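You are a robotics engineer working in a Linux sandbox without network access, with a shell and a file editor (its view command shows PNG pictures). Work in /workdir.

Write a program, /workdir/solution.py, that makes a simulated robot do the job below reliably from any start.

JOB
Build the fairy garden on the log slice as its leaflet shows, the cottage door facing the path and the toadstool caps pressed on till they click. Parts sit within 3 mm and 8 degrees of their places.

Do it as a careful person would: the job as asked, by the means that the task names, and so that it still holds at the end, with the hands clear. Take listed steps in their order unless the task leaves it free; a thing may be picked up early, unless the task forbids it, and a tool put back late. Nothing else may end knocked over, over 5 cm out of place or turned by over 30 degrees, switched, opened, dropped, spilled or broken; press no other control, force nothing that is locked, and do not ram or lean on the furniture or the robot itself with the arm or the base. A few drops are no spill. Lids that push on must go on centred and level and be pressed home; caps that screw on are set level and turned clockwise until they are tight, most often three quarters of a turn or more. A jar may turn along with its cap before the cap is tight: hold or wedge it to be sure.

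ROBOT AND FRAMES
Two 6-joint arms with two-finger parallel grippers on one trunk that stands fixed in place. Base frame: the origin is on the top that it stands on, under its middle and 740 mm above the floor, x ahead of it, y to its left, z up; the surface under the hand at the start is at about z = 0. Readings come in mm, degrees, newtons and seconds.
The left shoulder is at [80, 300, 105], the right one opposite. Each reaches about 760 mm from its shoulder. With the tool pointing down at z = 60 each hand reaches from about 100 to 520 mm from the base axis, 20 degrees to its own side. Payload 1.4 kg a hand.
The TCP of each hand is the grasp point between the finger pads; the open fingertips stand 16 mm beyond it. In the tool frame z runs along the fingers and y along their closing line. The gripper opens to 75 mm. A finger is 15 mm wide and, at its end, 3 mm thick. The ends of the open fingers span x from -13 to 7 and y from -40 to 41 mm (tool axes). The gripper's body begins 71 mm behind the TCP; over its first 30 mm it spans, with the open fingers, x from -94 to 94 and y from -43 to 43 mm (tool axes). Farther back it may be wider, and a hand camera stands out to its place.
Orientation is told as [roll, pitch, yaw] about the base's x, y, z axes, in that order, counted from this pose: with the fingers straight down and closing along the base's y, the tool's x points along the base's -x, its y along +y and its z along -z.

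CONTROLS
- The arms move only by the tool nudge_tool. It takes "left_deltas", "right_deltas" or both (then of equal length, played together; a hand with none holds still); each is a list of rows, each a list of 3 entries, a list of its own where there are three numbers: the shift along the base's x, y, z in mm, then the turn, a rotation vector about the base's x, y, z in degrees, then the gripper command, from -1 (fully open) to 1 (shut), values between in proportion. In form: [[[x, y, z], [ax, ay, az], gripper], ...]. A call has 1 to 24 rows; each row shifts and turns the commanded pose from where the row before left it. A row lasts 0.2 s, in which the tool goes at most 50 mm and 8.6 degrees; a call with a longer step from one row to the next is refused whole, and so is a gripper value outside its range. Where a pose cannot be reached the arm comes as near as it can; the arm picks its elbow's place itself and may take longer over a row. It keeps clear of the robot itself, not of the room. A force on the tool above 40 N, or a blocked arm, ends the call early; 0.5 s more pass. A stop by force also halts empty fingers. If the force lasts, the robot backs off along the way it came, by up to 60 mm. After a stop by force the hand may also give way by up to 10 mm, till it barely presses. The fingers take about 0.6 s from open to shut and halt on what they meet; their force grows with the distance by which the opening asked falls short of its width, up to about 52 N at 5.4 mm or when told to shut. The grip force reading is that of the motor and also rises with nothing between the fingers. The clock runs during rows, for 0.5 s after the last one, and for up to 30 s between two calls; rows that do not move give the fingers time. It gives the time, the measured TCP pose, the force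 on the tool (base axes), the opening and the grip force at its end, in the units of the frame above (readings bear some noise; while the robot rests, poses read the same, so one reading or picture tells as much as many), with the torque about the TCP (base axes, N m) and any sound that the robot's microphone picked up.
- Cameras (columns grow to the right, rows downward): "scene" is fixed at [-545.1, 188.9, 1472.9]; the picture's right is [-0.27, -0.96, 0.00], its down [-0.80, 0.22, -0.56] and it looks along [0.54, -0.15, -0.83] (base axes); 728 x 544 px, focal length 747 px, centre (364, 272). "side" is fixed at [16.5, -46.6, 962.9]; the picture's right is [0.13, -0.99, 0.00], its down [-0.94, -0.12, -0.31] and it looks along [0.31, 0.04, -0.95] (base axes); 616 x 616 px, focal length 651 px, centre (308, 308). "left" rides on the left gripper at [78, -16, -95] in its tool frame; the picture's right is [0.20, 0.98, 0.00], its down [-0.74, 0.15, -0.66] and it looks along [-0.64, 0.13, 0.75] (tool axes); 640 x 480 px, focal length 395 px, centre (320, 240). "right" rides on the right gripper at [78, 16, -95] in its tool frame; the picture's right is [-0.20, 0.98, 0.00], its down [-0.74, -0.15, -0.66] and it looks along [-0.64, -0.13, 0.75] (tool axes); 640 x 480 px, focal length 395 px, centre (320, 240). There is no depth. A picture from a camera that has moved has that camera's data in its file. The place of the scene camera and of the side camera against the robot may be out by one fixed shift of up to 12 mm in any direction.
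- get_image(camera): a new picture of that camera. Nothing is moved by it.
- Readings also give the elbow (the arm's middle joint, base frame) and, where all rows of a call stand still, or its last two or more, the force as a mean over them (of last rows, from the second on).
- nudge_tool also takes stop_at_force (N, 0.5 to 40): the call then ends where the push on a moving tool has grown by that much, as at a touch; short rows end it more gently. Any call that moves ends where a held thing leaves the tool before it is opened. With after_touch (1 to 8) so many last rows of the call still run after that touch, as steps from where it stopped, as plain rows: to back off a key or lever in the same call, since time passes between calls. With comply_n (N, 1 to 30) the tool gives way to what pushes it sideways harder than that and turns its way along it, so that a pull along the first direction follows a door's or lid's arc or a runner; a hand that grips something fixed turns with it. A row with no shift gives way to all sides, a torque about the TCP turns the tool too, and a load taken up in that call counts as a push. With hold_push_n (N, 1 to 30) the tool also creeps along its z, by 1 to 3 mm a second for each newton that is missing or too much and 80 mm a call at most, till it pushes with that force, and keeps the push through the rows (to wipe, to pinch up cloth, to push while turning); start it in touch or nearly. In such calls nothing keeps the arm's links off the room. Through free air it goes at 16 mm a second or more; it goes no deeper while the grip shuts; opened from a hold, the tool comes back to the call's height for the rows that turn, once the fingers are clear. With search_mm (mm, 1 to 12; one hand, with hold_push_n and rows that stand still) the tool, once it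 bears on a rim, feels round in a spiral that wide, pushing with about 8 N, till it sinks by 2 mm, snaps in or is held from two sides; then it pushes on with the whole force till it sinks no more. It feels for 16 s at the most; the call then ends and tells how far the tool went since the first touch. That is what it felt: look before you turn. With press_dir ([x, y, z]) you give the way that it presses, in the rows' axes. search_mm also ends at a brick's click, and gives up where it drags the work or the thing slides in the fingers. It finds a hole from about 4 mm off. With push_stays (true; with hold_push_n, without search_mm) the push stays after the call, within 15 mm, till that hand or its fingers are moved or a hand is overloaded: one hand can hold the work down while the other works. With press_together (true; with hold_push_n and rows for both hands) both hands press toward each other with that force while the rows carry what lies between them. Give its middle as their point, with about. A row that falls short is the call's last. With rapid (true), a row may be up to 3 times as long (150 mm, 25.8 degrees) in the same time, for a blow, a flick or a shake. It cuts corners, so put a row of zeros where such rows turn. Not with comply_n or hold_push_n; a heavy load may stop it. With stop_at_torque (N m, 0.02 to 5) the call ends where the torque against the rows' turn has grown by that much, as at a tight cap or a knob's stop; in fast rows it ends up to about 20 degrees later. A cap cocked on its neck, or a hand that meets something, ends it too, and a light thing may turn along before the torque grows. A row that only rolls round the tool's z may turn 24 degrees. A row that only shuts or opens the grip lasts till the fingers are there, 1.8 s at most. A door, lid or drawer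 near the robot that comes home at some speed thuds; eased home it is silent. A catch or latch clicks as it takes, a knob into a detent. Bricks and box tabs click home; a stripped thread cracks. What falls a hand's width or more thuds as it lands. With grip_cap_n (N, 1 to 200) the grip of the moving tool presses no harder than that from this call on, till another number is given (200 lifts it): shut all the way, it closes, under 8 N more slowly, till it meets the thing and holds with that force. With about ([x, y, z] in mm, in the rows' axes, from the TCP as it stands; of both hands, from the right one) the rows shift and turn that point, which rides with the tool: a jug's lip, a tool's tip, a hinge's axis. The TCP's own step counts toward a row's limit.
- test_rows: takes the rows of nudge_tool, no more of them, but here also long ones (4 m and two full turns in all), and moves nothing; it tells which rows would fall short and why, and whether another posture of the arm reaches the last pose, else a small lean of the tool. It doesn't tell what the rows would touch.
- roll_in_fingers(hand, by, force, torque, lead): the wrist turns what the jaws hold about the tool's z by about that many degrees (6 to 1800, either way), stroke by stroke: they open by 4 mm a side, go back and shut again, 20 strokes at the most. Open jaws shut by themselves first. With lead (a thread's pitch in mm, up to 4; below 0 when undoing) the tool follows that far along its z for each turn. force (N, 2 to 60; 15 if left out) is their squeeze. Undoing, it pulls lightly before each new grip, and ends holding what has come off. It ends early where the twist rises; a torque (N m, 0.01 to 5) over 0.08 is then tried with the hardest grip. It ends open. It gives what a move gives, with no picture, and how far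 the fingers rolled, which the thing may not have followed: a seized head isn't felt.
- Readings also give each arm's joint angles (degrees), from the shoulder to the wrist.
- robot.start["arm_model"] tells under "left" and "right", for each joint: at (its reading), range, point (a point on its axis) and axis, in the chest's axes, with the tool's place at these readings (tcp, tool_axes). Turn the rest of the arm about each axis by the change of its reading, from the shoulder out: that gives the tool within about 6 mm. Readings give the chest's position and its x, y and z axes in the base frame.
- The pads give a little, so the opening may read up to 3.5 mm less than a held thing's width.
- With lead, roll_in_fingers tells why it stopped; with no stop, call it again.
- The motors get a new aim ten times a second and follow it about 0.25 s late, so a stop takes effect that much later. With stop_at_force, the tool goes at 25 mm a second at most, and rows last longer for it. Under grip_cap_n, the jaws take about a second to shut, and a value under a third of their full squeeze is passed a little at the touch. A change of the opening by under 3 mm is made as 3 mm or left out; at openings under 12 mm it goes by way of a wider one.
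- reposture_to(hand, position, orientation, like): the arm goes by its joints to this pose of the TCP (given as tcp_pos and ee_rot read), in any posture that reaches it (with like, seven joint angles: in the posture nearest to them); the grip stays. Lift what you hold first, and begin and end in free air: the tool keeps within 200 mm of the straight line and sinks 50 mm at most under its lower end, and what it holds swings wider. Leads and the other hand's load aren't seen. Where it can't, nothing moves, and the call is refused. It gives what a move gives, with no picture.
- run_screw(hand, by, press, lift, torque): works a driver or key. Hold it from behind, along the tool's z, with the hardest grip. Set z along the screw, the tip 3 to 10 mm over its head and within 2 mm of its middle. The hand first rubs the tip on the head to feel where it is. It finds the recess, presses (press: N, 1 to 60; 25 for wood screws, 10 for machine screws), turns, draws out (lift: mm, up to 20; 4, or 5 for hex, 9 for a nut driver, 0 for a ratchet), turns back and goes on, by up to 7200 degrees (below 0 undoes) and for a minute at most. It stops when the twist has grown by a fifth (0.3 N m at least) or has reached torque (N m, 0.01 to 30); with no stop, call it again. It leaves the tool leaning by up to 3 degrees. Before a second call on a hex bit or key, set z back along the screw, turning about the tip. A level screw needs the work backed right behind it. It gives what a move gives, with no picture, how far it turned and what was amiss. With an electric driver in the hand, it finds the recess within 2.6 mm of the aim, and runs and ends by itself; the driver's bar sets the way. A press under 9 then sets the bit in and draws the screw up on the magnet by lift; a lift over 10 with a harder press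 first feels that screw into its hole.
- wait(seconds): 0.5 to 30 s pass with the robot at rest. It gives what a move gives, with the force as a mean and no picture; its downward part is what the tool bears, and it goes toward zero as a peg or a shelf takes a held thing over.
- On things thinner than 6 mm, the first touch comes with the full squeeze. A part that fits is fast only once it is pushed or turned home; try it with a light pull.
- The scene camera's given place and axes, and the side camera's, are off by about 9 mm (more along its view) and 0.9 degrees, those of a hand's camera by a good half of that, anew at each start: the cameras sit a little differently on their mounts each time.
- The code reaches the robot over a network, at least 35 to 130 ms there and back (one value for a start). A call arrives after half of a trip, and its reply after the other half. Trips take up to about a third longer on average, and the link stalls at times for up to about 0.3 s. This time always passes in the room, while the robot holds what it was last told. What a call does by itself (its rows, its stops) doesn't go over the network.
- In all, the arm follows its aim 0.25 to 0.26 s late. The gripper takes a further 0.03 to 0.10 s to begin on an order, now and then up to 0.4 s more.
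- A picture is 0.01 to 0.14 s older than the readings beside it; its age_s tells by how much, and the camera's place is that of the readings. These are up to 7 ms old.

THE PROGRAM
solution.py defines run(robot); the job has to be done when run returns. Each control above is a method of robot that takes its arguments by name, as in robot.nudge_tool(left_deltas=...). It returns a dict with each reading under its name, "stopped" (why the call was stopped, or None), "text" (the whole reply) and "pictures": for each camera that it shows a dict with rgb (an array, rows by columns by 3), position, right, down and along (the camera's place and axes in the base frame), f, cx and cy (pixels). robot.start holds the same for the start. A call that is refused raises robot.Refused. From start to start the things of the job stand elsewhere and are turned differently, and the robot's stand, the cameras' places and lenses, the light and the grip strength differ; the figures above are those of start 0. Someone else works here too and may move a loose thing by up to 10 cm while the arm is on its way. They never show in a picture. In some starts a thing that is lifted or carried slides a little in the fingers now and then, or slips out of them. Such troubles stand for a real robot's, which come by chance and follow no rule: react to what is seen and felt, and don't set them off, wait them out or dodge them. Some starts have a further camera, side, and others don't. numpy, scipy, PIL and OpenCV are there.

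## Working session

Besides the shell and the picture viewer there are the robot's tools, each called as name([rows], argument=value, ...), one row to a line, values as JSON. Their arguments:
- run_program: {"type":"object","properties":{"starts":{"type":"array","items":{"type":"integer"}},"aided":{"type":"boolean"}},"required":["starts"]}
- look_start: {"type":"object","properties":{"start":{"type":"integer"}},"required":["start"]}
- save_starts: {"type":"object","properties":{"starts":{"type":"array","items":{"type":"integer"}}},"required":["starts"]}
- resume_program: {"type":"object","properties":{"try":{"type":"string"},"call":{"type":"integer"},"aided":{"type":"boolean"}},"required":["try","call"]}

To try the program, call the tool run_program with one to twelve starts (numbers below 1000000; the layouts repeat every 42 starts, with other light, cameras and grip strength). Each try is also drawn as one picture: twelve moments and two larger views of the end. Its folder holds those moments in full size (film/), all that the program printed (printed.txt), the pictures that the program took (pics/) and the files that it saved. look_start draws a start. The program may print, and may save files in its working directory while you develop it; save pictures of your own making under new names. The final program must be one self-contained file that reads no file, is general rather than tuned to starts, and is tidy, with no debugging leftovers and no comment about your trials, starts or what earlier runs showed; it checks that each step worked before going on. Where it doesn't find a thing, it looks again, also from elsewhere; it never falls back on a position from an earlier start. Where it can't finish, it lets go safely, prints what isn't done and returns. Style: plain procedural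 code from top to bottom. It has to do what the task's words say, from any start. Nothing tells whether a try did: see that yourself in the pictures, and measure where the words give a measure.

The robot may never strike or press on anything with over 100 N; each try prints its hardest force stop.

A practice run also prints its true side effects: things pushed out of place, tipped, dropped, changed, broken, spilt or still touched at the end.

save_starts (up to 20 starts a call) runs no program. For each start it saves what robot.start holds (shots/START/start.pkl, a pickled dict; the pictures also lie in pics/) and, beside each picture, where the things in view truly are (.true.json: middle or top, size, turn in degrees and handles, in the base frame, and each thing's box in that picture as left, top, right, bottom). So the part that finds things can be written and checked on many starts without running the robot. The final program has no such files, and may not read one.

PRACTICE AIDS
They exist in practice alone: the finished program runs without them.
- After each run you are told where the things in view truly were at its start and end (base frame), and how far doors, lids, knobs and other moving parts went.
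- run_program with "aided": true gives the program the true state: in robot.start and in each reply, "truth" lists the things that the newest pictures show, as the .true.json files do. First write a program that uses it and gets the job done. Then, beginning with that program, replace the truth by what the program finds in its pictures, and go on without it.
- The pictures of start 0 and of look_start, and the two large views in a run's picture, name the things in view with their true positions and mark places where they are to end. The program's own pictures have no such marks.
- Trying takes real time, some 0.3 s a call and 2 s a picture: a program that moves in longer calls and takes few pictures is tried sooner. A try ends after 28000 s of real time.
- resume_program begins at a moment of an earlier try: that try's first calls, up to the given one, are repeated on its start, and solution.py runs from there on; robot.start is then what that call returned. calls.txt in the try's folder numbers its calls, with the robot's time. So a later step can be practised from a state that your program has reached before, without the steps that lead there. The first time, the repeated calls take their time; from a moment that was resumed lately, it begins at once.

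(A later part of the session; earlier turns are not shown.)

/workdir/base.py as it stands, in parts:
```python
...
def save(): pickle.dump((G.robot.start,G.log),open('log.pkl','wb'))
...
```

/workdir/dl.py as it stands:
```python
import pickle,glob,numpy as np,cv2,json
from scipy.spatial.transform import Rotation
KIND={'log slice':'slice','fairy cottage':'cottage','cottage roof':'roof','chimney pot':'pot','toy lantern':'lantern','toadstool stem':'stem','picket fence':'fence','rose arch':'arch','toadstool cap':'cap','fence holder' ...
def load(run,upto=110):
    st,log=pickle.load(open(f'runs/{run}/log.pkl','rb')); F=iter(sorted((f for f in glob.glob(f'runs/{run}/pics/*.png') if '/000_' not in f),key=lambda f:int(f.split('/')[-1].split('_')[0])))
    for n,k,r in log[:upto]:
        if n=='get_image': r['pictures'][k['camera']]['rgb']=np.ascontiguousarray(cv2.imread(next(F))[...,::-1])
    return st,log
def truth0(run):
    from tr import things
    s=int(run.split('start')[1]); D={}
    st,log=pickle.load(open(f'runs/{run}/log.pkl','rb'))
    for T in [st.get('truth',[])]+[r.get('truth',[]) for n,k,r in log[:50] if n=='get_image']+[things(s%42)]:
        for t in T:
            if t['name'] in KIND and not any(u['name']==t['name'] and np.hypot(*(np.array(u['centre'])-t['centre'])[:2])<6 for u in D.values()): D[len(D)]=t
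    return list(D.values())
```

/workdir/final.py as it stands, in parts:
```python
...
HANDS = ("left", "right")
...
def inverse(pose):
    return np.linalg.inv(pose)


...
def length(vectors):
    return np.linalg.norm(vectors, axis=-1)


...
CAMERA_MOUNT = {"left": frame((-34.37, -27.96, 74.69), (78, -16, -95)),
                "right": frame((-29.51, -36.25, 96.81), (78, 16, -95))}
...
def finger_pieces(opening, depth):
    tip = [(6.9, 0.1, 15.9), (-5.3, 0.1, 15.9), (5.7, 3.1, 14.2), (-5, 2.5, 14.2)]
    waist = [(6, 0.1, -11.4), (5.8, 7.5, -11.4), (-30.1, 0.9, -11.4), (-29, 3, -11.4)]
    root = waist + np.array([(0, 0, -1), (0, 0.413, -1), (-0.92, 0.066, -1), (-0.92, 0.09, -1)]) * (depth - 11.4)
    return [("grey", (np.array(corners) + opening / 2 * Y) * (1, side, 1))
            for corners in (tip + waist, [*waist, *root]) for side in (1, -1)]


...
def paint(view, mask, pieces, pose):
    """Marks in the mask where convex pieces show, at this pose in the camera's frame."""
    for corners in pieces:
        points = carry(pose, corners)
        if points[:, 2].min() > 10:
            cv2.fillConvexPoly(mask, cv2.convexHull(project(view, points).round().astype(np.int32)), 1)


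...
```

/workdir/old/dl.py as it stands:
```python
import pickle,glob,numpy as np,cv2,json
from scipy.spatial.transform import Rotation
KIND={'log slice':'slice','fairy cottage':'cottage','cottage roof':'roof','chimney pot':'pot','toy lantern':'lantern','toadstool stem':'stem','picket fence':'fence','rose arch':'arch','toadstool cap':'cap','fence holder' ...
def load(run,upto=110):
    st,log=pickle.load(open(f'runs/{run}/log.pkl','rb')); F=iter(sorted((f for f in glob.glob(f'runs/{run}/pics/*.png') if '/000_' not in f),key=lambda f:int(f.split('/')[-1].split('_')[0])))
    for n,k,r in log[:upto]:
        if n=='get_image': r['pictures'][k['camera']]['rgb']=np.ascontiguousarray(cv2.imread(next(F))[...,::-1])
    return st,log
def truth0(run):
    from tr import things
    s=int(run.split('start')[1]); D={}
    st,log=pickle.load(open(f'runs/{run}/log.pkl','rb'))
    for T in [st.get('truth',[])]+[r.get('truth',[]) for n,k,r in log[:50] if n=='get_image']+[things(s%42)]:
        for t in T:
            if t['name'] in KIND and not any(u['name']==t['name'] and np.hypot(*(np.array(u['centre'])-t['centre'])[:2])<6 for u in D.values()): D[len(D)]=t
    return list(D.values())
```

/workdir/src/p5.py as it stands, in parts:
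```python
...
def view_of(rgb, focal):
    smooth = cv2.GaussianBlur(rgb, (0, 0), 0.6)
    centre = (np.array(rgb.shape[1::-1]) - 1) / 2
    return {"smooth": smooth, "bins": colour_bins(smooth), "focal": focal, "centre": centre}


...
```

View /workdir/v/a.png

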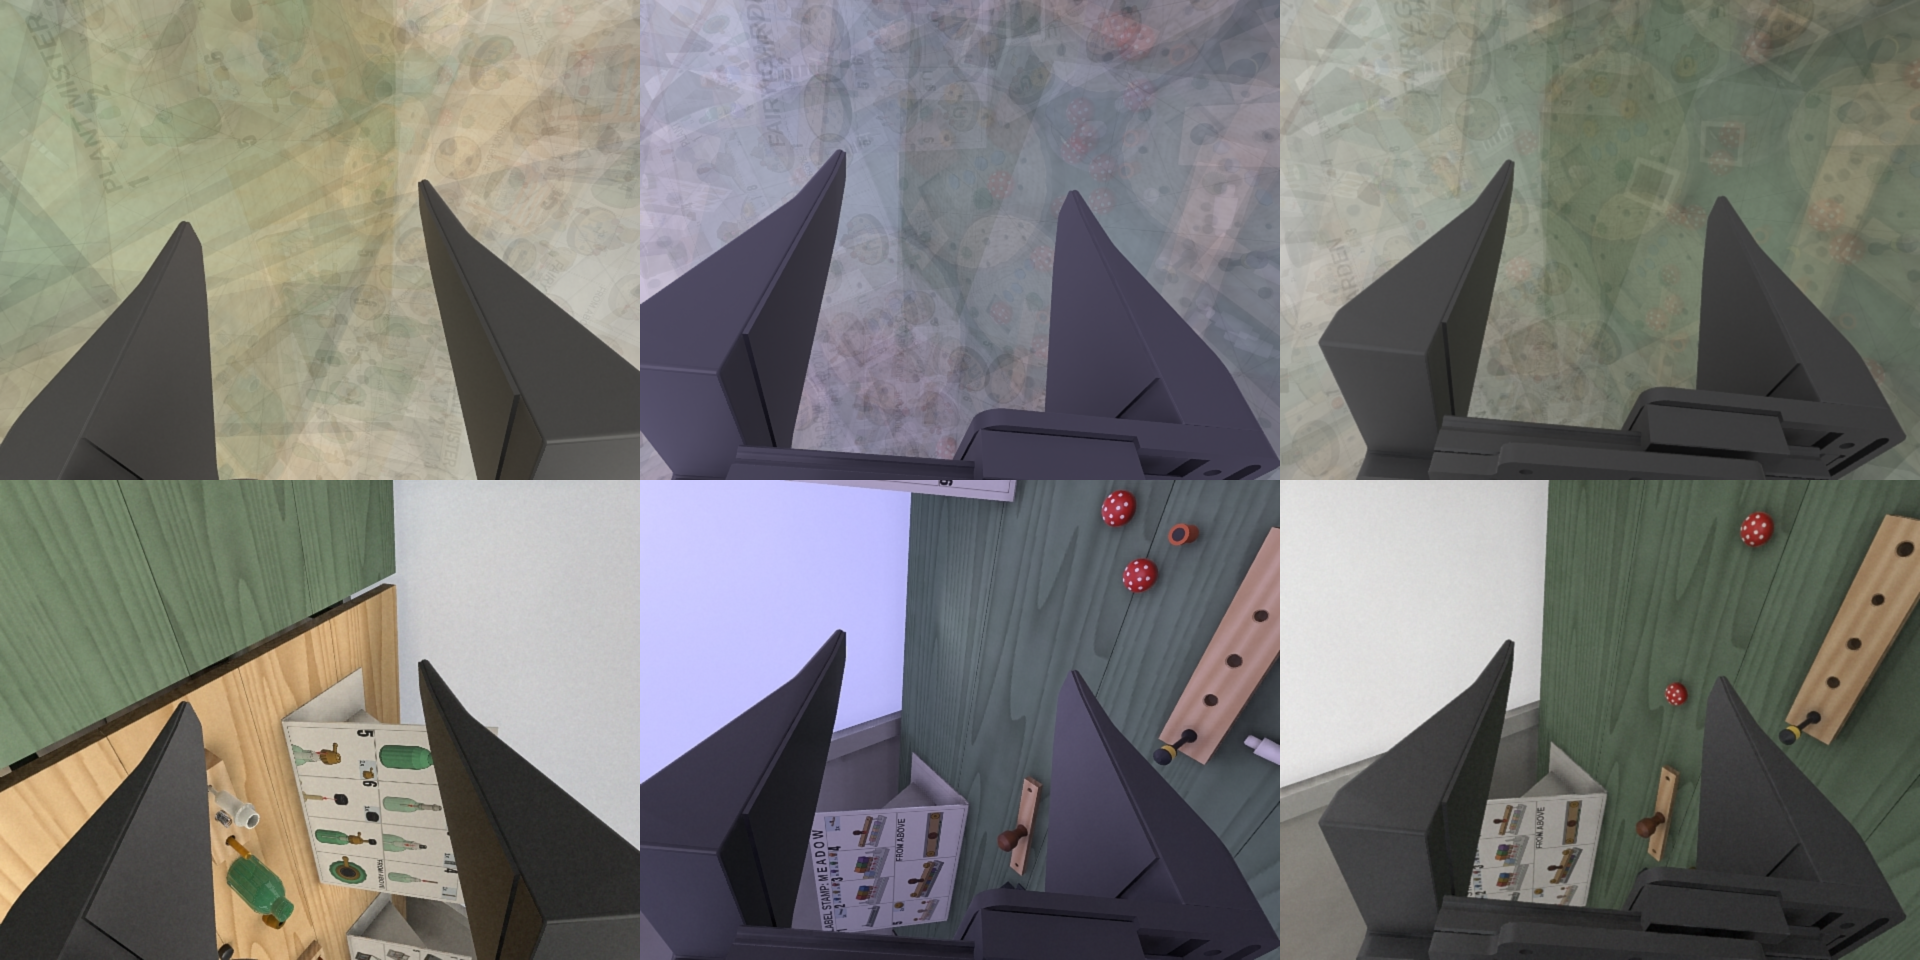

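```bash
cd /workdir && for d in runs/02[12]_start* runs/01[5-9]_start*; do grep -h mount $d/say.txt | head -2 | sed "s/.*mount //" | tr '\n' ' '; echo $d | sed 's/runs.//'; done | cut -c1-150 | sort -u -k18 | head -70
```

```text
016_start5
left [0.62, -0.16, 0.05, -0.1, -1.95, -4.26] 0.56 388 right [0.29, 0.23, -0.21, -0.41, -4.19, 11.71] 0.28 338 018_start27
left [0.11, -0.21, -0.25, -1.8, -1.41, 0.34] 0.56 393 right [0.02, -0.12, -0.06, -1.12, -4.0, 10.34] 0.6 341 017_start2
left [0.11, -0.19, -0.27, -1.86, -1.41, 0.33] 0.56 393 right [0.02, -0.08, -0.06, -1.21, -4.0, 10.34] 0.6 342 015_start2
left [0.09, -0.04, -0.27, 9.68, -13.78, -16.89] 0.21 351 left [0.11, 0.02, -0.25, 7.78, -12.61, -12.14] 0.21 346 022_start420004
left [0.3, 0.34, 0.23, -2.47, -0.61, 2.77] 0.56 388 right [0.23, 0.02, -0.12, -0.97, -2.94, 8.02] 0.59 356 017_start12
left [0.3, 0.33, 0.23, -2.46, -0.64, 2.77] 0.56 388 right [0.21, 0.03, -0.12, -1.0, -2.96, 8.0] 0.6 357 015_start12
left [-0.1, -0.11, 0.3, -2.15, 1.52, -6.11] 0.53 426 right [0.53, -0.13, -0.28, 2.92, -2.43, 4.98] 0.58 368 018_start17
left [-0.02, -0.32, -0.74, 3.08, -0.79, -7.61] 0.55 416 right [-0.11, -0.09, -0.16, 2.86, -0.67, 13.53] 0.55 370 019_start20
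left [-0.24, 0.32, 0.51, -1.82, -4.84, -7.49] 0.55 403 right [-0.12, -0.03, 0.77, 2.58, -2.03, 5.19] 0.55 379 022_start420019
left [0.66, 0.16, 0.09, 6.01, -1.76, 3.79] 0.57 373 right [0.12, -0.11, -0.17, 1.53, -1.49, 5.11] 0.56 380 018_start13
left [-0.12, 0.23, 0.03, -6.12, -6.39, 1.67] 0.57 368 right [0.03, -0.15, -0.03, 4.83, 0.49, 7.96] 0.56 384 019_start25
left [0.53, 0.18, -0.09, 3.71, -0.55, -8.86] 0.53 412 right [-0.17, -0.08, -0.03, -0.1, -6.82, -7.25] 0.56 386 017_start11
left [0.23, -0.08, 0.26, 2.62, 2.35, -2.47] 0.53 417 right [0.37, -0.04, -0.46, 1.97, -0.09, 4.9] 0.56 386 018_start30
left [0.07, -0.14, -0.02, -7.68, 4.73, -11.72] 0.47 495 right [0.28, 0.11, 0.13, 1.97, -2.58, -0.55] 0.56 386 022_start420027
left [0.11, -0.07, 0.07, -2.02, 3.81, -12.31] 0.51 464 right [0.54, -0.21, -0.22, 2.05, 0.47, 3.86] 0.56 387 015_start1
left [0.56, 0.13, -0.06, 3.84, -0.53, -8.73] 0.55 413 right [-0.16, -0.08, -0.03, -0.09, -6.81, -7.25] 0.57 387 015_start11
left [0.12, -0.06, 0.06, -2.05, 3.83, -12.3] 0.51 461 right [0.53, -0.22, -0.23, 2.07, 0.46, 3.87] 0.55 387 017_start1
left [0.11, -0.07, -0.09, -2.45, 2.15, 1.71] 0.53 408 right [-0.16, -0.06, -0.13, 1.65, -2.41, 2.49] 0.56 387 017_start19
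left [0.12, -0.08, 0.08, -1.99, 3.81, -12.29] 0.51 462 right [0.54, -0.22, -0.22, 2.06, 0.48, 3.85] 0.56 387 018_start1
left [0.26, 0.22, -0.13, 1.33, -0.53, -9.02] 0.53 417 right [0.31, -0.14, 0.08, 0.53, 0.46, 4.95] 0.55 388 018_start41
left [0.75, 0.05, -0.21, 0.36, -4.16, 9.55] 0.6 336 right [0.14, -0.36, -0.19, 1.21, -1.05, 2.21] 0.57 388 022_start420012
left [0.1, 0.17, -0.13, 1.02, -1.2, -0.74] 0.56 395 right [-0.2, -0.04, -0.31, -0.16, 0.33, 5.62] 0.55 392 015_start9
left [0.19, -0.17, -0.26, -0.67, 1.65, 1.74] 0.55 403 right [0.4, -0.44, -0.15, 1.89, 2.12, 6.98] 0.54 392 018_start22
left [0.15, 0.07, 0.13, -2.37, 6.65, -4.38] 0.52 443 right [0.27, -0.34, -0.09, 1.87, -1.8, -0.32] 0.55 392 019_start31
left [-0.03, -0.09, -0.02, -0.78, 1.93, -5.31] 0.53 424 right [0.26, -0.06, -0.05, -4.19, 1.45, 5.19] 0.55 394 015_start6
left [0.2, -0.49, 0.17, -4.65, 4.83, -5.16] 0.51 448 right [0.64, -0.32, -0.1, -4.15, 1.41, 3.11] 0.55 395 021_start47
left [0.06, 0.27, 0.28, 1.66, 1.23, 6.96] 0.55 394 right [0.13, 0.04, 0.52, -2.88, -1.98, -1.52] 0.56 396 015_start7
left [0.06, 0.27, 0.29, 1.68, 1.23, 6.97] 0.55 393 right [0.14, 0.07, 0.51, -2.95, -1.97, -1.52] 0.56 396 017_start7
left [0.24, -0.03, -0.03, -5.35, -0.72, 1.9] 0.56 393 right [0.41, -0.12, -0.01, -1.68, -0.95, -2.69] 0.56 398 018_start24
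left [0.45, 0.02, 0.43, -1.15, 2.17, -11.28] 0.52 430 right [0.12, 0.25, 0.3, -1.93, -0.1, 0.84] 0.56 398 022_start420003
left [0.16, 0.34, 0.19, -4.67, -0.96, 5.67] 0.56 382 right [0.04, -0.04, 0.14, 0.05, -1.54, -4.18] 0.54 402 018_start18
left [0.06, 0.27, 0.15, 3.44, 2.38, -2.73] 0.54 420 right [0.61, 0.03, 0.13, 0.45, -0.4, -5.23] 0.55 403 015_start0
left [0.06, 0.27, 0.16, 3.44, 2.36, -2.71] 0.54 420 right [0.61, 0.03, 0.13, 0.46, -0.41, -5.24] 0.55 403 017_start0
left [-0.12, -0.18, -0.49, -2.22, -2.91, -4.83] 0.55 397 right [0.3, 0.02, 0.04, 4.22, -2.26, -3.25] 0.55 403 019_start36
left [0.15, -0.23, 0.15, -5.23, 5.76, -7.44] 0.49 471 right [-0.19, -0.1, 0.55, 4.58, -1.04, 0.03] 0.54 403 021_start39
left [0.61, -0.09, -0.33, -2.29, -0.73, 3.4] 0.56 383 right [0.45, 0.29, 0.32, 1.06, 0.02, -3.72] 0.55 403 022_start420015
left [0.37, 0.01, -0.33, 1.01, -2.77, 4.04] 0.57 369 right [0.05, 0.06, 0.1, -4.34, -0.0, -1.3] 0.55 404 019_start83
left [0.37, 0.01, -0.32, 1.03, -2.77, 4.04] 0.57 370 right [0.06, 0.06, 0.09, -4.34, -0.0, -1.3] 0.55 404 021_start83
left [0.77, 0.11, -0.23, 1.11, -2.68, 0.02] 0.57 378 right [0.31, 0.1, 0.26, -2.53, 0.19, -2.91] 0.55 404 022_start420035
left [0.04, -0.12, 0.2, -5.78, 2.13, 2.43] 0.54 403 right [0.44, 0.05, 0.29, 5.22, 2.21, 2.19] 0.54 405 017_start4
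left [0.24, 0.11, 0.02, -1.43, 1.37, 4.04] 0.55 396 right [0.22, -0.15, 0.01, -1.6, -1.16, -4.92] 0.56 405 019_start35
left [0.25, 0.09, 0.02, -1.39, 1.38, 4.04] 0.55 396 right [0.22, -0.15, -0.01, -1.62, -1.15, -4.93] 0.55 405 021_start35
left [0.06, -0.11, 0.21, -5.8, 2.16, 2.44] 0.54 403 right [0.42, 0.03, 0.29, 5.27, 2.18, 2.18] 0.53 406 015_start4
left [0.25, 0.15, 0.08, 0.81, -0.29, 0.0] 0.55 396 right [0.27, 0.03, -0.07, 0.54, 3.23, 4.93] 0.54 406 021_start38
left [0.47, 0.17, 0.21, -0.58, 2.62, 5.22] 0.54 394 right [0.27, -0.08, 0.26, 2.33, 5.68, 7.7] 0.53 408 018_start34
left [0.15, 0.01, -0.04, 2.09, 2.02, 3.72] 0.55 404 right [-0.07, -0.53, -0.04, -8.62, 1.28, 1.21] 0.55 408 022_start420018
left [0.19, 0.22, 0.74, -3.38, -2.41, 5.46] 0.56 378 right [0.23, 0.2, 0.37, -2.76, 2.04, -1.01] 0.55 409 017_start15
left [-0.14, 0.28, 0.04, -0.87, 2.91, 4.62] 0.54 406 right [0.3, -0.15, -0.05, 1.01, -0.09, -4.44] 0.55 409 021_start23
left [-0.03, 0.24, -0.11, 4.44, -0.23, -8.95] 0.55 424 right [0.24, 0.04, 0.0, 2.68, 2.62, 0.31] 0.53 411 018_start16
left [0.24, 0.1, 0.47, 1.7, 6.22, -9.1] 0.53 453 right [0.14, 0.24, 0.56, -1.0, 4.79, 5.42] 0.54 412 015_start3
left [0.26, 0.11, 0.47, 1.68, 6.25, -9.11] 0.53 453 right [0.13, 0.22, 0.56, -0.98, 4.77, 5.42] 0.54 412 017_start3
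left [0.04, 0.3, 0.48, -4.71, 0.6, -11.29] 0.49 466 right [0.54, -0.14, 0.15, -0.95, 0.28, -7.66] 0.55 412 021_start14
left [-0.12, -0.07, 0.04, -6.6, -2.86, 0.94] 0.54 404 right [0.38, -0.06, -0.14, 3.06, 2.06, -1.69] 0.54 413 019_start33
left [0.07, -0.19, -0.37, -4.11, 2.45, 8.53] 0.55 388 right [0.51, -0.25, -0.43, 6.64, 1.25, 0.3] 0.53 415 021_start48
left [0.01, -0.02, -0.15, -0.03, -3.75, 7.33] 0.59 353 right [-0.06, -0.14, -0.63, 0.67, 4.34, 5.97] 0.52 417 019_start29
left [0.37, -0.07, 0.34, -1.73, 2.47, 0.43] 0.54 407 right [0.31, -0.04, -0.06, 3.04, 1.83, -3.67] 0.53 417 022_start420013
left [0.14, -0.03, -0.18, -3.26, 1.81, -12.3] 0.49 466 right [0.37, -0.19, 0.24, -0.55, 5.01, -0.03] 0.53 424 019_start32
left [0.7, 0.2, 0.13, 1.18, 0.81, -0.64] 0.56 394 right [0.17, -0.16, -0.12, -5.53, 2.77, -3.71] 0.55 425 021_start40
left [0.07, 0.22, -0.26, 2.1, 1.7, -7.84] 0.53 428 right [0.21, -0.1, -0.09, 2.8, 3.95, -3.14] 0.52 425 022_start420016
left [-0.06, 0.15, -0.25, -4.73, 1.44, -2.11] 0.52 418 right [0.41, -0.01, -0.45, 1.08, 4.97, -2.79] 0.53 426 017_start8
left [0.38, 0.21, -0.17, 0.68, -2.33, 7.49] 0.57 365 right [0.43, 0.17, -0.16, 0.45, 1.27, -10.39] 0.53 427 015_start10
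left [-0.06, 0.15, -0.24, -4.72, 1.43, -2.1] 0.52 417 right [0.42, -0.01, -0.45, 1.09, 4.98, -2.74] 0.53 427 015_start8
left [0.41, 0.15, -0.14, 0.82, -2.3, 7.51] 0.58 361 right [0.43, 0.17, -0.16, 0.45, 1.26, -10.37] 0.53 427 017_start10
left [-0.1, -0.1, -0.09, 2.08, -2.15, 5.05] 0.56 386 right [-0.0, 0.19, 0.36, 2.51, 3.46, -2.41] 0.52 427 021_start26
left [0.22, -0.13, -0.54, 5.94, -0.81, -8.08] 0.55 413 right [0.53, -0.32, -0.22, 1.24, 5.28, -3.79] 0.53 429 019_start28
left [0.01, 0.18, -0.3, 2.54, -1.29, -1.29] 0.55 397 right [0.17, -0.33, 0.03, -2.09, 2.37, -6.03] 0.53 430 018_start21
left [-0.1, 0.04, 0.06, -0.32, -2.5, -1.62] 0.56 390 right [-0.15, 0.11, 0.12, -5.6, 5.14, -2.35] 0.52 440 021_start51
left [-0.07, -0.11, 0.32, -6.25, 5.03, -10.04] 0.48 491 right [0.38, -0.08, -0.33, 2.75, 1.42, -11.88] 0.5 448 022_start420008
left [0.39, -0.05, 0.16, 4.69, 0.15, -10.95] 0.54 419 right [0.52, -0.43, 0.05, 3.62, 2.25, -11.83] 0.49 459 021_start37grep: runs/016_start5/say.txt: No such file or directory
grep: runs/016_start7/say.txt: No such file or directory
```

save_starts(starts=[700001,700002,700003,700004,700005,700006,700007,700008,700009,700010,700011,700012,700013,700014,700015,700016,700017,700018,700019,700020])

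```text
shots/700001: start.pkl, pics/000_scene.true.json, pics/000_right.true.json, pics/000_left.true.json, pics/000_side.true.json
shots/700002: start.pkl, pics/000_scene.true.json, pics/000_right.true.json, pics/000_left.true.json, pics/000_side.true.json
shots/700003: start.pkl, pics/000_scene.true.json, pics/000_right.true.json, pics/000_left.true.json, pics/000_side.true.json
shots/700004: start.pkl, pics/000_scene.true.json, pics/000_right.true.json, pics/000_left.true.json, pics/000_side.true.json
shots/700005: start.pkl, pics/000_scene.true.json, pics/000_right.true.json, pics/000_left.true.json, pics/000_side.true.json
shots/700006: start.pkl, pics/000_scene.true.json, pics/000_right.true.json, pics/000_left.true.json, pics/000_side.true.json
shots/700007: start.pkl, pics/000_scene.true.json, pics/000_right.true.json, pics/000_left.true.json, pics/000_side.true.json
shots/700008: start.pkl, pics/000_scene.true.json, pics/000_right.true.json, pics/000_left.true.json, pics/000_side.true.json
shots/700009: start.pkl, pics/000_scene.true.json, pics/000_right.true.json, pics/000_left.true.json, pics/000_side.true.json
shots/700010: start.pkl, pics/000_scene.true.json, pics/000_right.true.json, pics/000_left.true.json, pics/000_side.true.json
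shots/700011: start.pkl, pics/000_scene.true.json, pics/000_right.true.json, pics/000_left.true.json, pics/000_side.true.json
shots/700012: start.pkl, pics/000_scene.true.json, pics/000_right.true.json, pics/000_left.true.json, pics/000_side.true.json
shots/700013: start.pkl, pics/000_scene.true.json, pics/000_right.true.json, pics/000_left.true.json, pics/000_side.true.json
shots/700014: start.pkl, pics/000_scene.true.json, pics/000_right.true.json, pics/000_left.true.json, pics/000_side.true.json
shots/700015: start.pkl, pics/000_scene.true.json, pics/000_right.true.json, pics/000_left.true.json, pics/000_side.true.json
shots/700016: start.pkl, pics/000_scene.true.json, pics/000_right.true.json, pics/000_left.true.json, pics/000_side.true.json
shots/700017: start.pkl, pics/000_scene.true.json, pics/000_right.true.json, pics/000_left.true.json, pics/000_side.true.json
shots/700018: start.pkl, pics/000_scene.true.json, pics/000_right.true.json, pics/000_left.true.json, pics/000_side.true.json
shots/700019: start.pkl, pics/000_scene.true.json, pics/000_right.true.json, pics/000_left.true.json, pics/000_side.true.json
shots/700020: start.pkl, pics/000_scene.true.json, pics/000_right.true.json, pics/000_left.true.json, pics/000_side.true.json
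```

save_starts(starts=[700021,700022,700023,700024,700025,700026,700027,700028,700029,700030,700031,700032,700033,700034,700035,700036,700037,700038,700039,700040])

```text
shots/700021: start.pkl, pics/000_scene.true.json, pics/000_right.true.json, pics/000_left.true.json, pics/000_side.true.json
shots/700022: start.pkl, pics/000_scene.true.json, pics/000_right.true.json, pics/000_left.true.json, pics/000_side.true.json
shots/700023: start.pkl, pics/000_scene.true.json, pics/000_right.true.json, pics/000_left.true.json, pics/000_side.true.json
shots/700024: start.pkl, pics/000_scene.true.json, pics/000_right.true.json, pics/000_left.true.json, pics/000_side.true.json
shots/700025: start.pkl, pics/000_scene.true.json, pics/000_right.true.json, pics/000_left.true.json, pics/000_side.true.json
shots/700026: start.pkl, pics/000_scene.true.json, pics/000_right.true.json, pics/000_left.true.json, pics/000_side.true.json
shots/700027: start.pkl, pics/000_scene.true.json, pics/000_right.true.json, pics/000_left.true.json, pics/000_side.true.json
shots/700028: start.pkl, pics/000_scene.true.json, pics/000_right.true.json, pics/000_left.true.json, pics/000_side.true.json
shots/700029: start.pkl, pics/000_scene.true.json, pics/000_right.true.json, pics/000_left.true.json, pics/000_side.true.json
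shots/700030: start.pkl, pics/000_scene.true.json, pics/000_right.true.json, pics/000_left.true.json, pics/000_side.true.json
shots/700031: start.pkl, pics/000_scene.true.json, pics/000_right.true.json, pics/000_left.true.json, pics/000_side.true.json
shots/700032: start.pkl, pics/000_scene.true.json, pics/000_right.true.json, pics/000_left.true.json, pics/000_side.true.json
shots/700033: start.pkl, pics/000_scene.true.json, pics/000_right.true.json, pics/000_left.true.json, pics/000_side.true.json
shots/700034: start.pkl, pics/000_scene.true.json, pics/000_right.true.json, pics/000_left.true.json, pics/000_side.true.json
shots/700035: start.pkl, pics/000_scene.true.json, pics/000_right.true.json, pics/000_left.true.json, pics/000_side.true.json
shots/700036: start.pkl, pics/000_scene.true.json, pics/000_right.true.json, pics/000_left.true.json, pics/000_side.true.json
shots/700037: start.pkl, pics/000_scene.true.json, pics/000_right.true.json, pics/000_left.true.json, pics/000_side.true.json
shots/700038: start.pkl, pics/000_scene.true.json, pics/000_right.true.json, pics/000_left.true.json, pics/000_side.true.json
shots/700039: start.pkl, pics/000_scene.true.json, pics/000_right.true.json, pics/000_left.true.json, pics/000_side.true.json
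shots/700040: start.pkl, pics/000_scene.true.json, pics/000_right.true.json, pics/000_left.true.json, pics/000_side.true.json
```

save_starts(starts=[700041,700042,700043,700044,700045,700046,700047,700048,700049,700050,700051,700052,700053,700054,700055,700056,700057,700058,700059,700060])

```text
shots/700041: start.pkl, pics/000_scene.true.json, pics/000_right.true.json, pics/000_left.true.json, pics/000_side.true.json
shots/700042: start.pkl, pics/000_scene.true.json, pics/000_right.true.json, pics/000_left.true.json, pics/000_side.true.json
shots/700043: start.pkl, pics/000_scene.true.json, pics/000_right.true.json, pics/000_left.true.json, pics/000_side.true.json
shots/700044: start.pkl, pics/000_scene.true.json, pics/000_right.true.json, pics/000_left.true.json, pics/000_side.true.json
shots/700045: start.pkl, pics/000_scene.true.json, pics/000_right.true.json, pics/000_left.true.json, pics/000_side.true.json
shots/700046: start.pkl, pics/000_scene.true.json, pics/000_right.true.json, pics/000_left.true.json, pics/000_side.true.json
shots/700047: start.pkl, pics/000_scene.true.json, pics/000_right.true.json, pics/000_left.true.json, pics/000_side.true.json
shots/700048: start.pkl, pics/000_scene.true.json, pics/000_right.true.json, pics/000_left.true.json, pics/000_side.true.json
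shots/700049: start.pkl, pics/000_scene.true.json, pics/000_right.true.json, pics/000_left.true.json, pics/000_side.true.json
shots/700050: start.pkl, pics/000_scene.true.json, pics/000_right.true.json, pics/000_left.true.json, pics/000_side.true.json
shots/700051: start.pkl, pics/000_scene.true.json, pics/000_right.true.json, pics/000_left.true.json, pics/000_side.true.json
shots/700052: start.pkl, pics/000_scene.true.json, pics/000_right.true.json, pics/000_left.true.json, pics/000_side.true.json
shots/700053: start.pkl, pics/000_scene.true.json, pics/000_right.true.json, pics/000_left.true.json, pics/000_side.true.json
shots/700054: start.pkl, pics/000_scene.true.json, pics/000_right.true.json, pics/000_left.true.json, pics/000_side.true.json
shots/700055: start.pkl, pics/000_scene.true.json, pics/000_right.true.json, pics/000_left.true.json, pics/000_side.true.json
shots/700056: start.pkl, pics/000_scene.true.json, pics/000_right.true.json, pics/000_left.true.json, pics/000_side.true.json
shots/700057: start.pkl, pics/000_scene.true.json, pics/000_right.true.json, pics/000_left.true.json, pics/000_side.true.json
shots/700058: start.pkl, pics/000_scene.true.json, pics/000_right.true.json, pics/000_left.true.json, pics/000_side.true.json
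shots/700059: start.pkl, pics/000_scene.true.json, pics/000_right.true.json, pics/000_left.true.json, pics/000_side.true.json
shots/700060: start.pkl, pics/000_scene.true.json, pics/000_right.true.json, pics/000_left.true.json, pics/000_side.true.json
```

```bash
cd /workdir && cat > t16.py <<'E'
from off2 import *
M=np.float32([[1, 0, 1 / 3], [-1, -1, 1 / 3], [0, 1, 1 / 3]])
rows=[]
for d in sorted(glob.glob('shots/*'),key=lambda d:int(d.split('/')[1])):
    st=pickle.load(open(d+'/start.pkl','rb'))
    for h in HANDS:
        p=st['pictures'][h]; v=view_of(p['rgb'],p['f'])
        mask=np.zeros(v['bins'].shape,np.uint8); paint(v,mask,[c for _,c in finger_pieces(75,50)],inverse(CAMERA_MOUNT[h]))
        mask=cv2.erode(mask,np.ones((25,25)))>0
        F=np.log(v['smooth']+6.0)@M
        fg=np.median(F[mask],0)
        few=F[::5,::5].reshape(-1,3)
        tb=few[(abs(few[:, :2] + 0.25) < 0.2).all(1) & (few[:, :2].sum(1) < -0.25) & (few[:, 2] > 3.6)]
        rel=few[(length(few[:,:2]-fg[:2]+(0.16,0.19))<0.13)&(few[:,2]>3.6)]
        rows.append((int(d.split('/')[1]),h=='left',p['f'],*fg,len(tb),*np.median(tb,0),len(rel),*np.median(rel,0)))
R=np.array(rows); np.save('v/casts.npy',R)
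print(len(R)); 
for q in (0,1,5,50,95,99,100): print(q,np.nanpercentile(R[:,2:],q,axis=0))
print('std',np.nanstd(R[:,2:],0)); print(np.corrcoef(R[:,3],R[:,4])[0,1])
D=R[:,11:14]-R[:,3:6]
for q in (0,1,5,50,95,99,100): print(q,np.nanpercentile(D,q,axis=0))
o=np.argsort(-length(R[:,3:5]))[:10]; print(R[o])
ims=[pickle.load(open('shots/%d/start.pkl'%R[i,0],'rb'))['pictures']['left' if R[i,1] else 'right']['rgb'] for i in list(o[:6])+list(np.argsort(R[:,5])[:3])+list(np.argsort(-R[:,5])[:3])]
im=np.vstack([np.hstack(ims[i:i+4]) for i in (0,4,8)]); cv2.imwrite('v/a.png',cv2.resize(im,None,fx=.6,fy=.6,interpolation=cv2.INTER_AREA)[...,::-1])
E
python t16.py 2>&1 | grep -v Warn
```

```text
240
0 [395.1   -0.1   -0.18   3.59   6.    -0.23  -0.4    4.49 305.    -0.23  -0.3    4.49]
1 [395.1   -0.07  -0.16   3.78 253.69  -0.21  -0.3    4.52 784.34  -0.21  -0.29   4.52]
5 [ 395.1    -0.06   -0.13    3.85 3040.9    -0.19   -0.27    4.61 3404.65   -0.19   -0.26    4.62]
50 [ 395.1     0.     -0.06    4.1  6874.5    -0.13   -0.2     4.84 6979.     -0.13   -0.2     4.85]
95 [ 395.1     0.06   -0.01    4.31 8410.     -0.08   -0.16    5.06 8441.7    -0.07   -0.16    5.06]
99 [ 395.1     0.12    0.01    4.4  8863.01   -0.06   -0.14    5.14 8833.08   -0.04   -0.14    5.15]
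100 [ 395.1     0.17    0.03    4.53 9157.     -0.05   -0.13    5.19 9224.      0.02   -0.13    5.19]
std [   0.      0.04    0.04    0.14 1778.27    0.03    0.04    0.14 1615.98    0.04    0.03    0.14]
-0.6811017302203121
0 [-0.17 -0.19  0.47]
1 [-0.17 -0.18  0.53]
5 [-0.16 -0.17  0.62]
50 [-0.13 -0.14  0.75]
95 [-0.11 -0.11  0.89]
99 [-0.11 -0.1   0.94]
100 [-0.1  -0.1   0.95]
[[700040.        0.      395.1       0.17     -0.15      4.12     21.       -0.14     -0.4       4.55   5424.        0.02     -0.28      4.92]
 [    30.        1.      395.1       0.06     -0.18      3.88   5760.       -0.08     -0.3       4.7    5974.       -0.08     -0.3       4.69]
 [700008.        0.      395.1       0.13     -0.12      4.04    226.       -0.05     -0.25      4.84   4209.       -0.03     -0.23      4.82]
 [700038.        1.      395.1       0.06     -0.17      4.12   4927.       -0.08     -0.29      4.89   5112.       -0.08     -0.29      4.88]
 [    27.        0.      395.1       0.02     -0.17      4.14   5486.       -0.13     -0.28      4.96   5459.       -0.13     -0.28      4.96]
 [    25.        1.      395.1       0.05     -0.16      4.11   8323.       -0.08     -0.3       4.76   8416.       -0.08     -0.3       4.76]
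 [     4.        0.      395.1       0.07     -0.14      3.94   6407.       -0.06     -0.27      4.78   6904.       -0.06     -0.27      4.78]
 [700010.        1.      395.1       0.08     -0.13      4.15   6129.       -0.06     -0.27      4.93   7048.       -0.06     -0.27      4.93]
 [    32.        0.      395.1       0.12     -0.09      4.09    679.       -0.06     -0.23      4.8    3208.       -0.04     -0.23      4.79]
 [700060.        0.      395.1       0.08     -0.13      4.12   5830.       -0.06     -0.28      4.9    6919.       -0.06     -0.28      4.89]]
```

View /workdir/v/a.png

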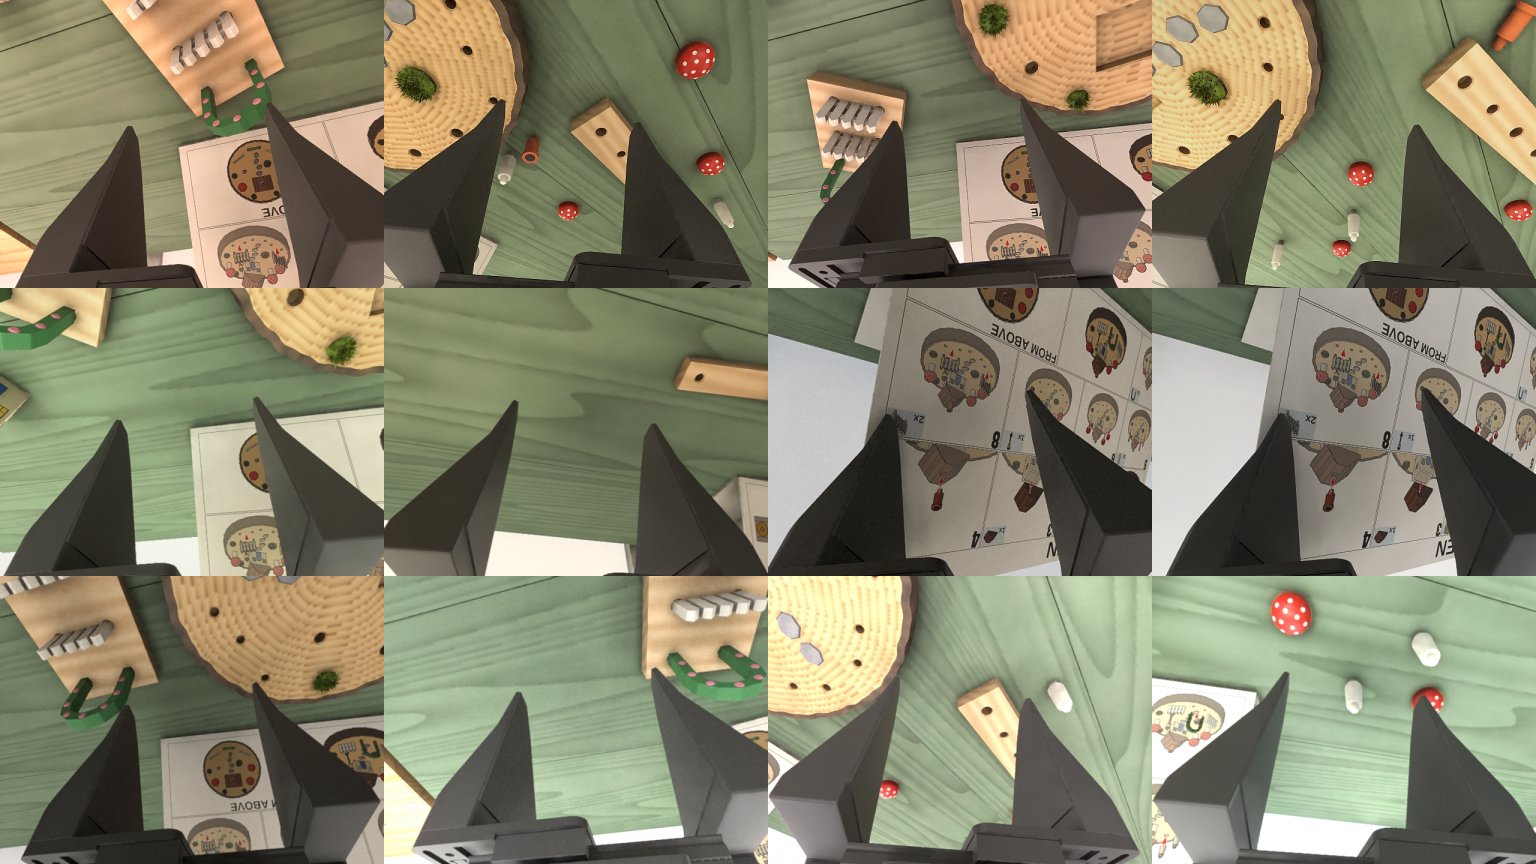

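```bash
cd /workdir && cat > t17.py <<'E'
from off2 import *
M=np.float32([[1, 0, 1 / 3], [-1, -1, 1 / 3], [0, 1, 1 / 3]])
def fing(rgb,h):
    v=view_of(rgb,395.1)
    mask=np.zeros(v['bins'].shape,np.uint8); paint(v,mask,[c for _,c in finger_pieces(75,50)],inverse(CAMERA_MOUNT[h]))
    mask=cv2.erode(mask,np.ones((25,25)))>0
    F=np.log(v['smooth']+6.0)@M
    return np.median(F[mask],0)
out=[]
for d in sorted(glob.glob('runs/02[12]_start*')+glob.glob('runs/01[789]_start*')):
    for h in HANDS:
        fs=sorted(glob.glob(d+'/pics/*_'+h+'.png'),key=lambda f:int(f.split('/')[-1].split('_')[0]))[:12]
        if len(fs)<12: continue
        A=np.array([fing(cv2.imread(f)[...,::-1].copy(),h) for f in fs])
        out.append((length(np.median(A,0)[:2]-(0,-.03)),d[5:],h,A[0],np.median(A[1:],0),A[1:].std(0)))
out.sort(key=lambda o:-o[0])
for o in out[:14]+out[-3:]: print(*o[1:])
print(len(out),np.std([o[4] for o in out],0),np.median([o[4] for o in out],0))
E
python t17.py; ls runs/022_start420004/pics | head -5
```

```text
022_start420004 left [0.05 0.21 4.11] [0.05 0.24 4.24] [0.   0.   0.18]
019_start25 left [ 0.05 -0.16  4.11] [ 0.07 -0.13  4.25] [0.01 0.03 0.29]
017_start7 right [-0.1   0.    4.13] [-0.1   0.03  4.12] [0.   0.01 0.14]
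018_start30 left [ 0.06 -0.18  3.88] [ 0.06 -0.12  4.17] [0.01 0.01 0.11]
019_start32 right [ 0.12 -0.09  4.09] [ 0.11 -0.06  4.15] [0.   0.01 0.07]
018_start22 left [ 0.06 -0.12  4.25] [ 0.08 -0.1   4.22] [0.01 0.01 0.2 ]
022_start420015 left [ 0.07 -0.11  4.17] [ 0.09 -0.09  4.2 ] [0.   0.01 0.19]
017_start4 right [ 0.07 -0.14  3.94] [ 0.08 -0.1   3.96] [0.   0.01 0.13]
022_start420035 right [ 0.04 -0.13  3.94] [ 0.06 -0.1   4.02] [0.   0.01 0.14]
017_start3 right [ 0.05 -0.13  4.08] [ 0.06 -0.1   4.05] [0.01 0.01 0.1 ]
018_start30 right [ 0.04 -0.1   3.86] [ 0.06 -0.1   4.18] [0.01 0.01 0.12]
019_start20 left [ 0.03 -0.14  4.25] [ 0.05 -0.1   4.53] [0.   0.01 0.24]
017_start12 left [ 0.04 -0.14  4.36] [ 0.04 -0.11  4.41] [0.   0.01 0.17]
017_start10 right [-0.06  0.01  4.1 ] [-0.06  0.03  4.14] [0.   0.01 0.18]
018_start21 right [ 0.   -0.06  4.04] [ 0.   -0.03  4.03] [0.   0.01 0.18]
022_start420013 right [ 0.02 -0.08  4.08] [ 0.   -0.03  4.16] [0.   0.01 0.15]
017_start2 right [-0.01 -0.07  4.04] [ 0.   -0.03  4.03] [0.01 0.01 0.12]
119 [0.03 0.04 0.14] [ 0.02 -0.04  4.15]
000_left.json
000_left.png
000_right.json
000_right.png
000_scene.json
```

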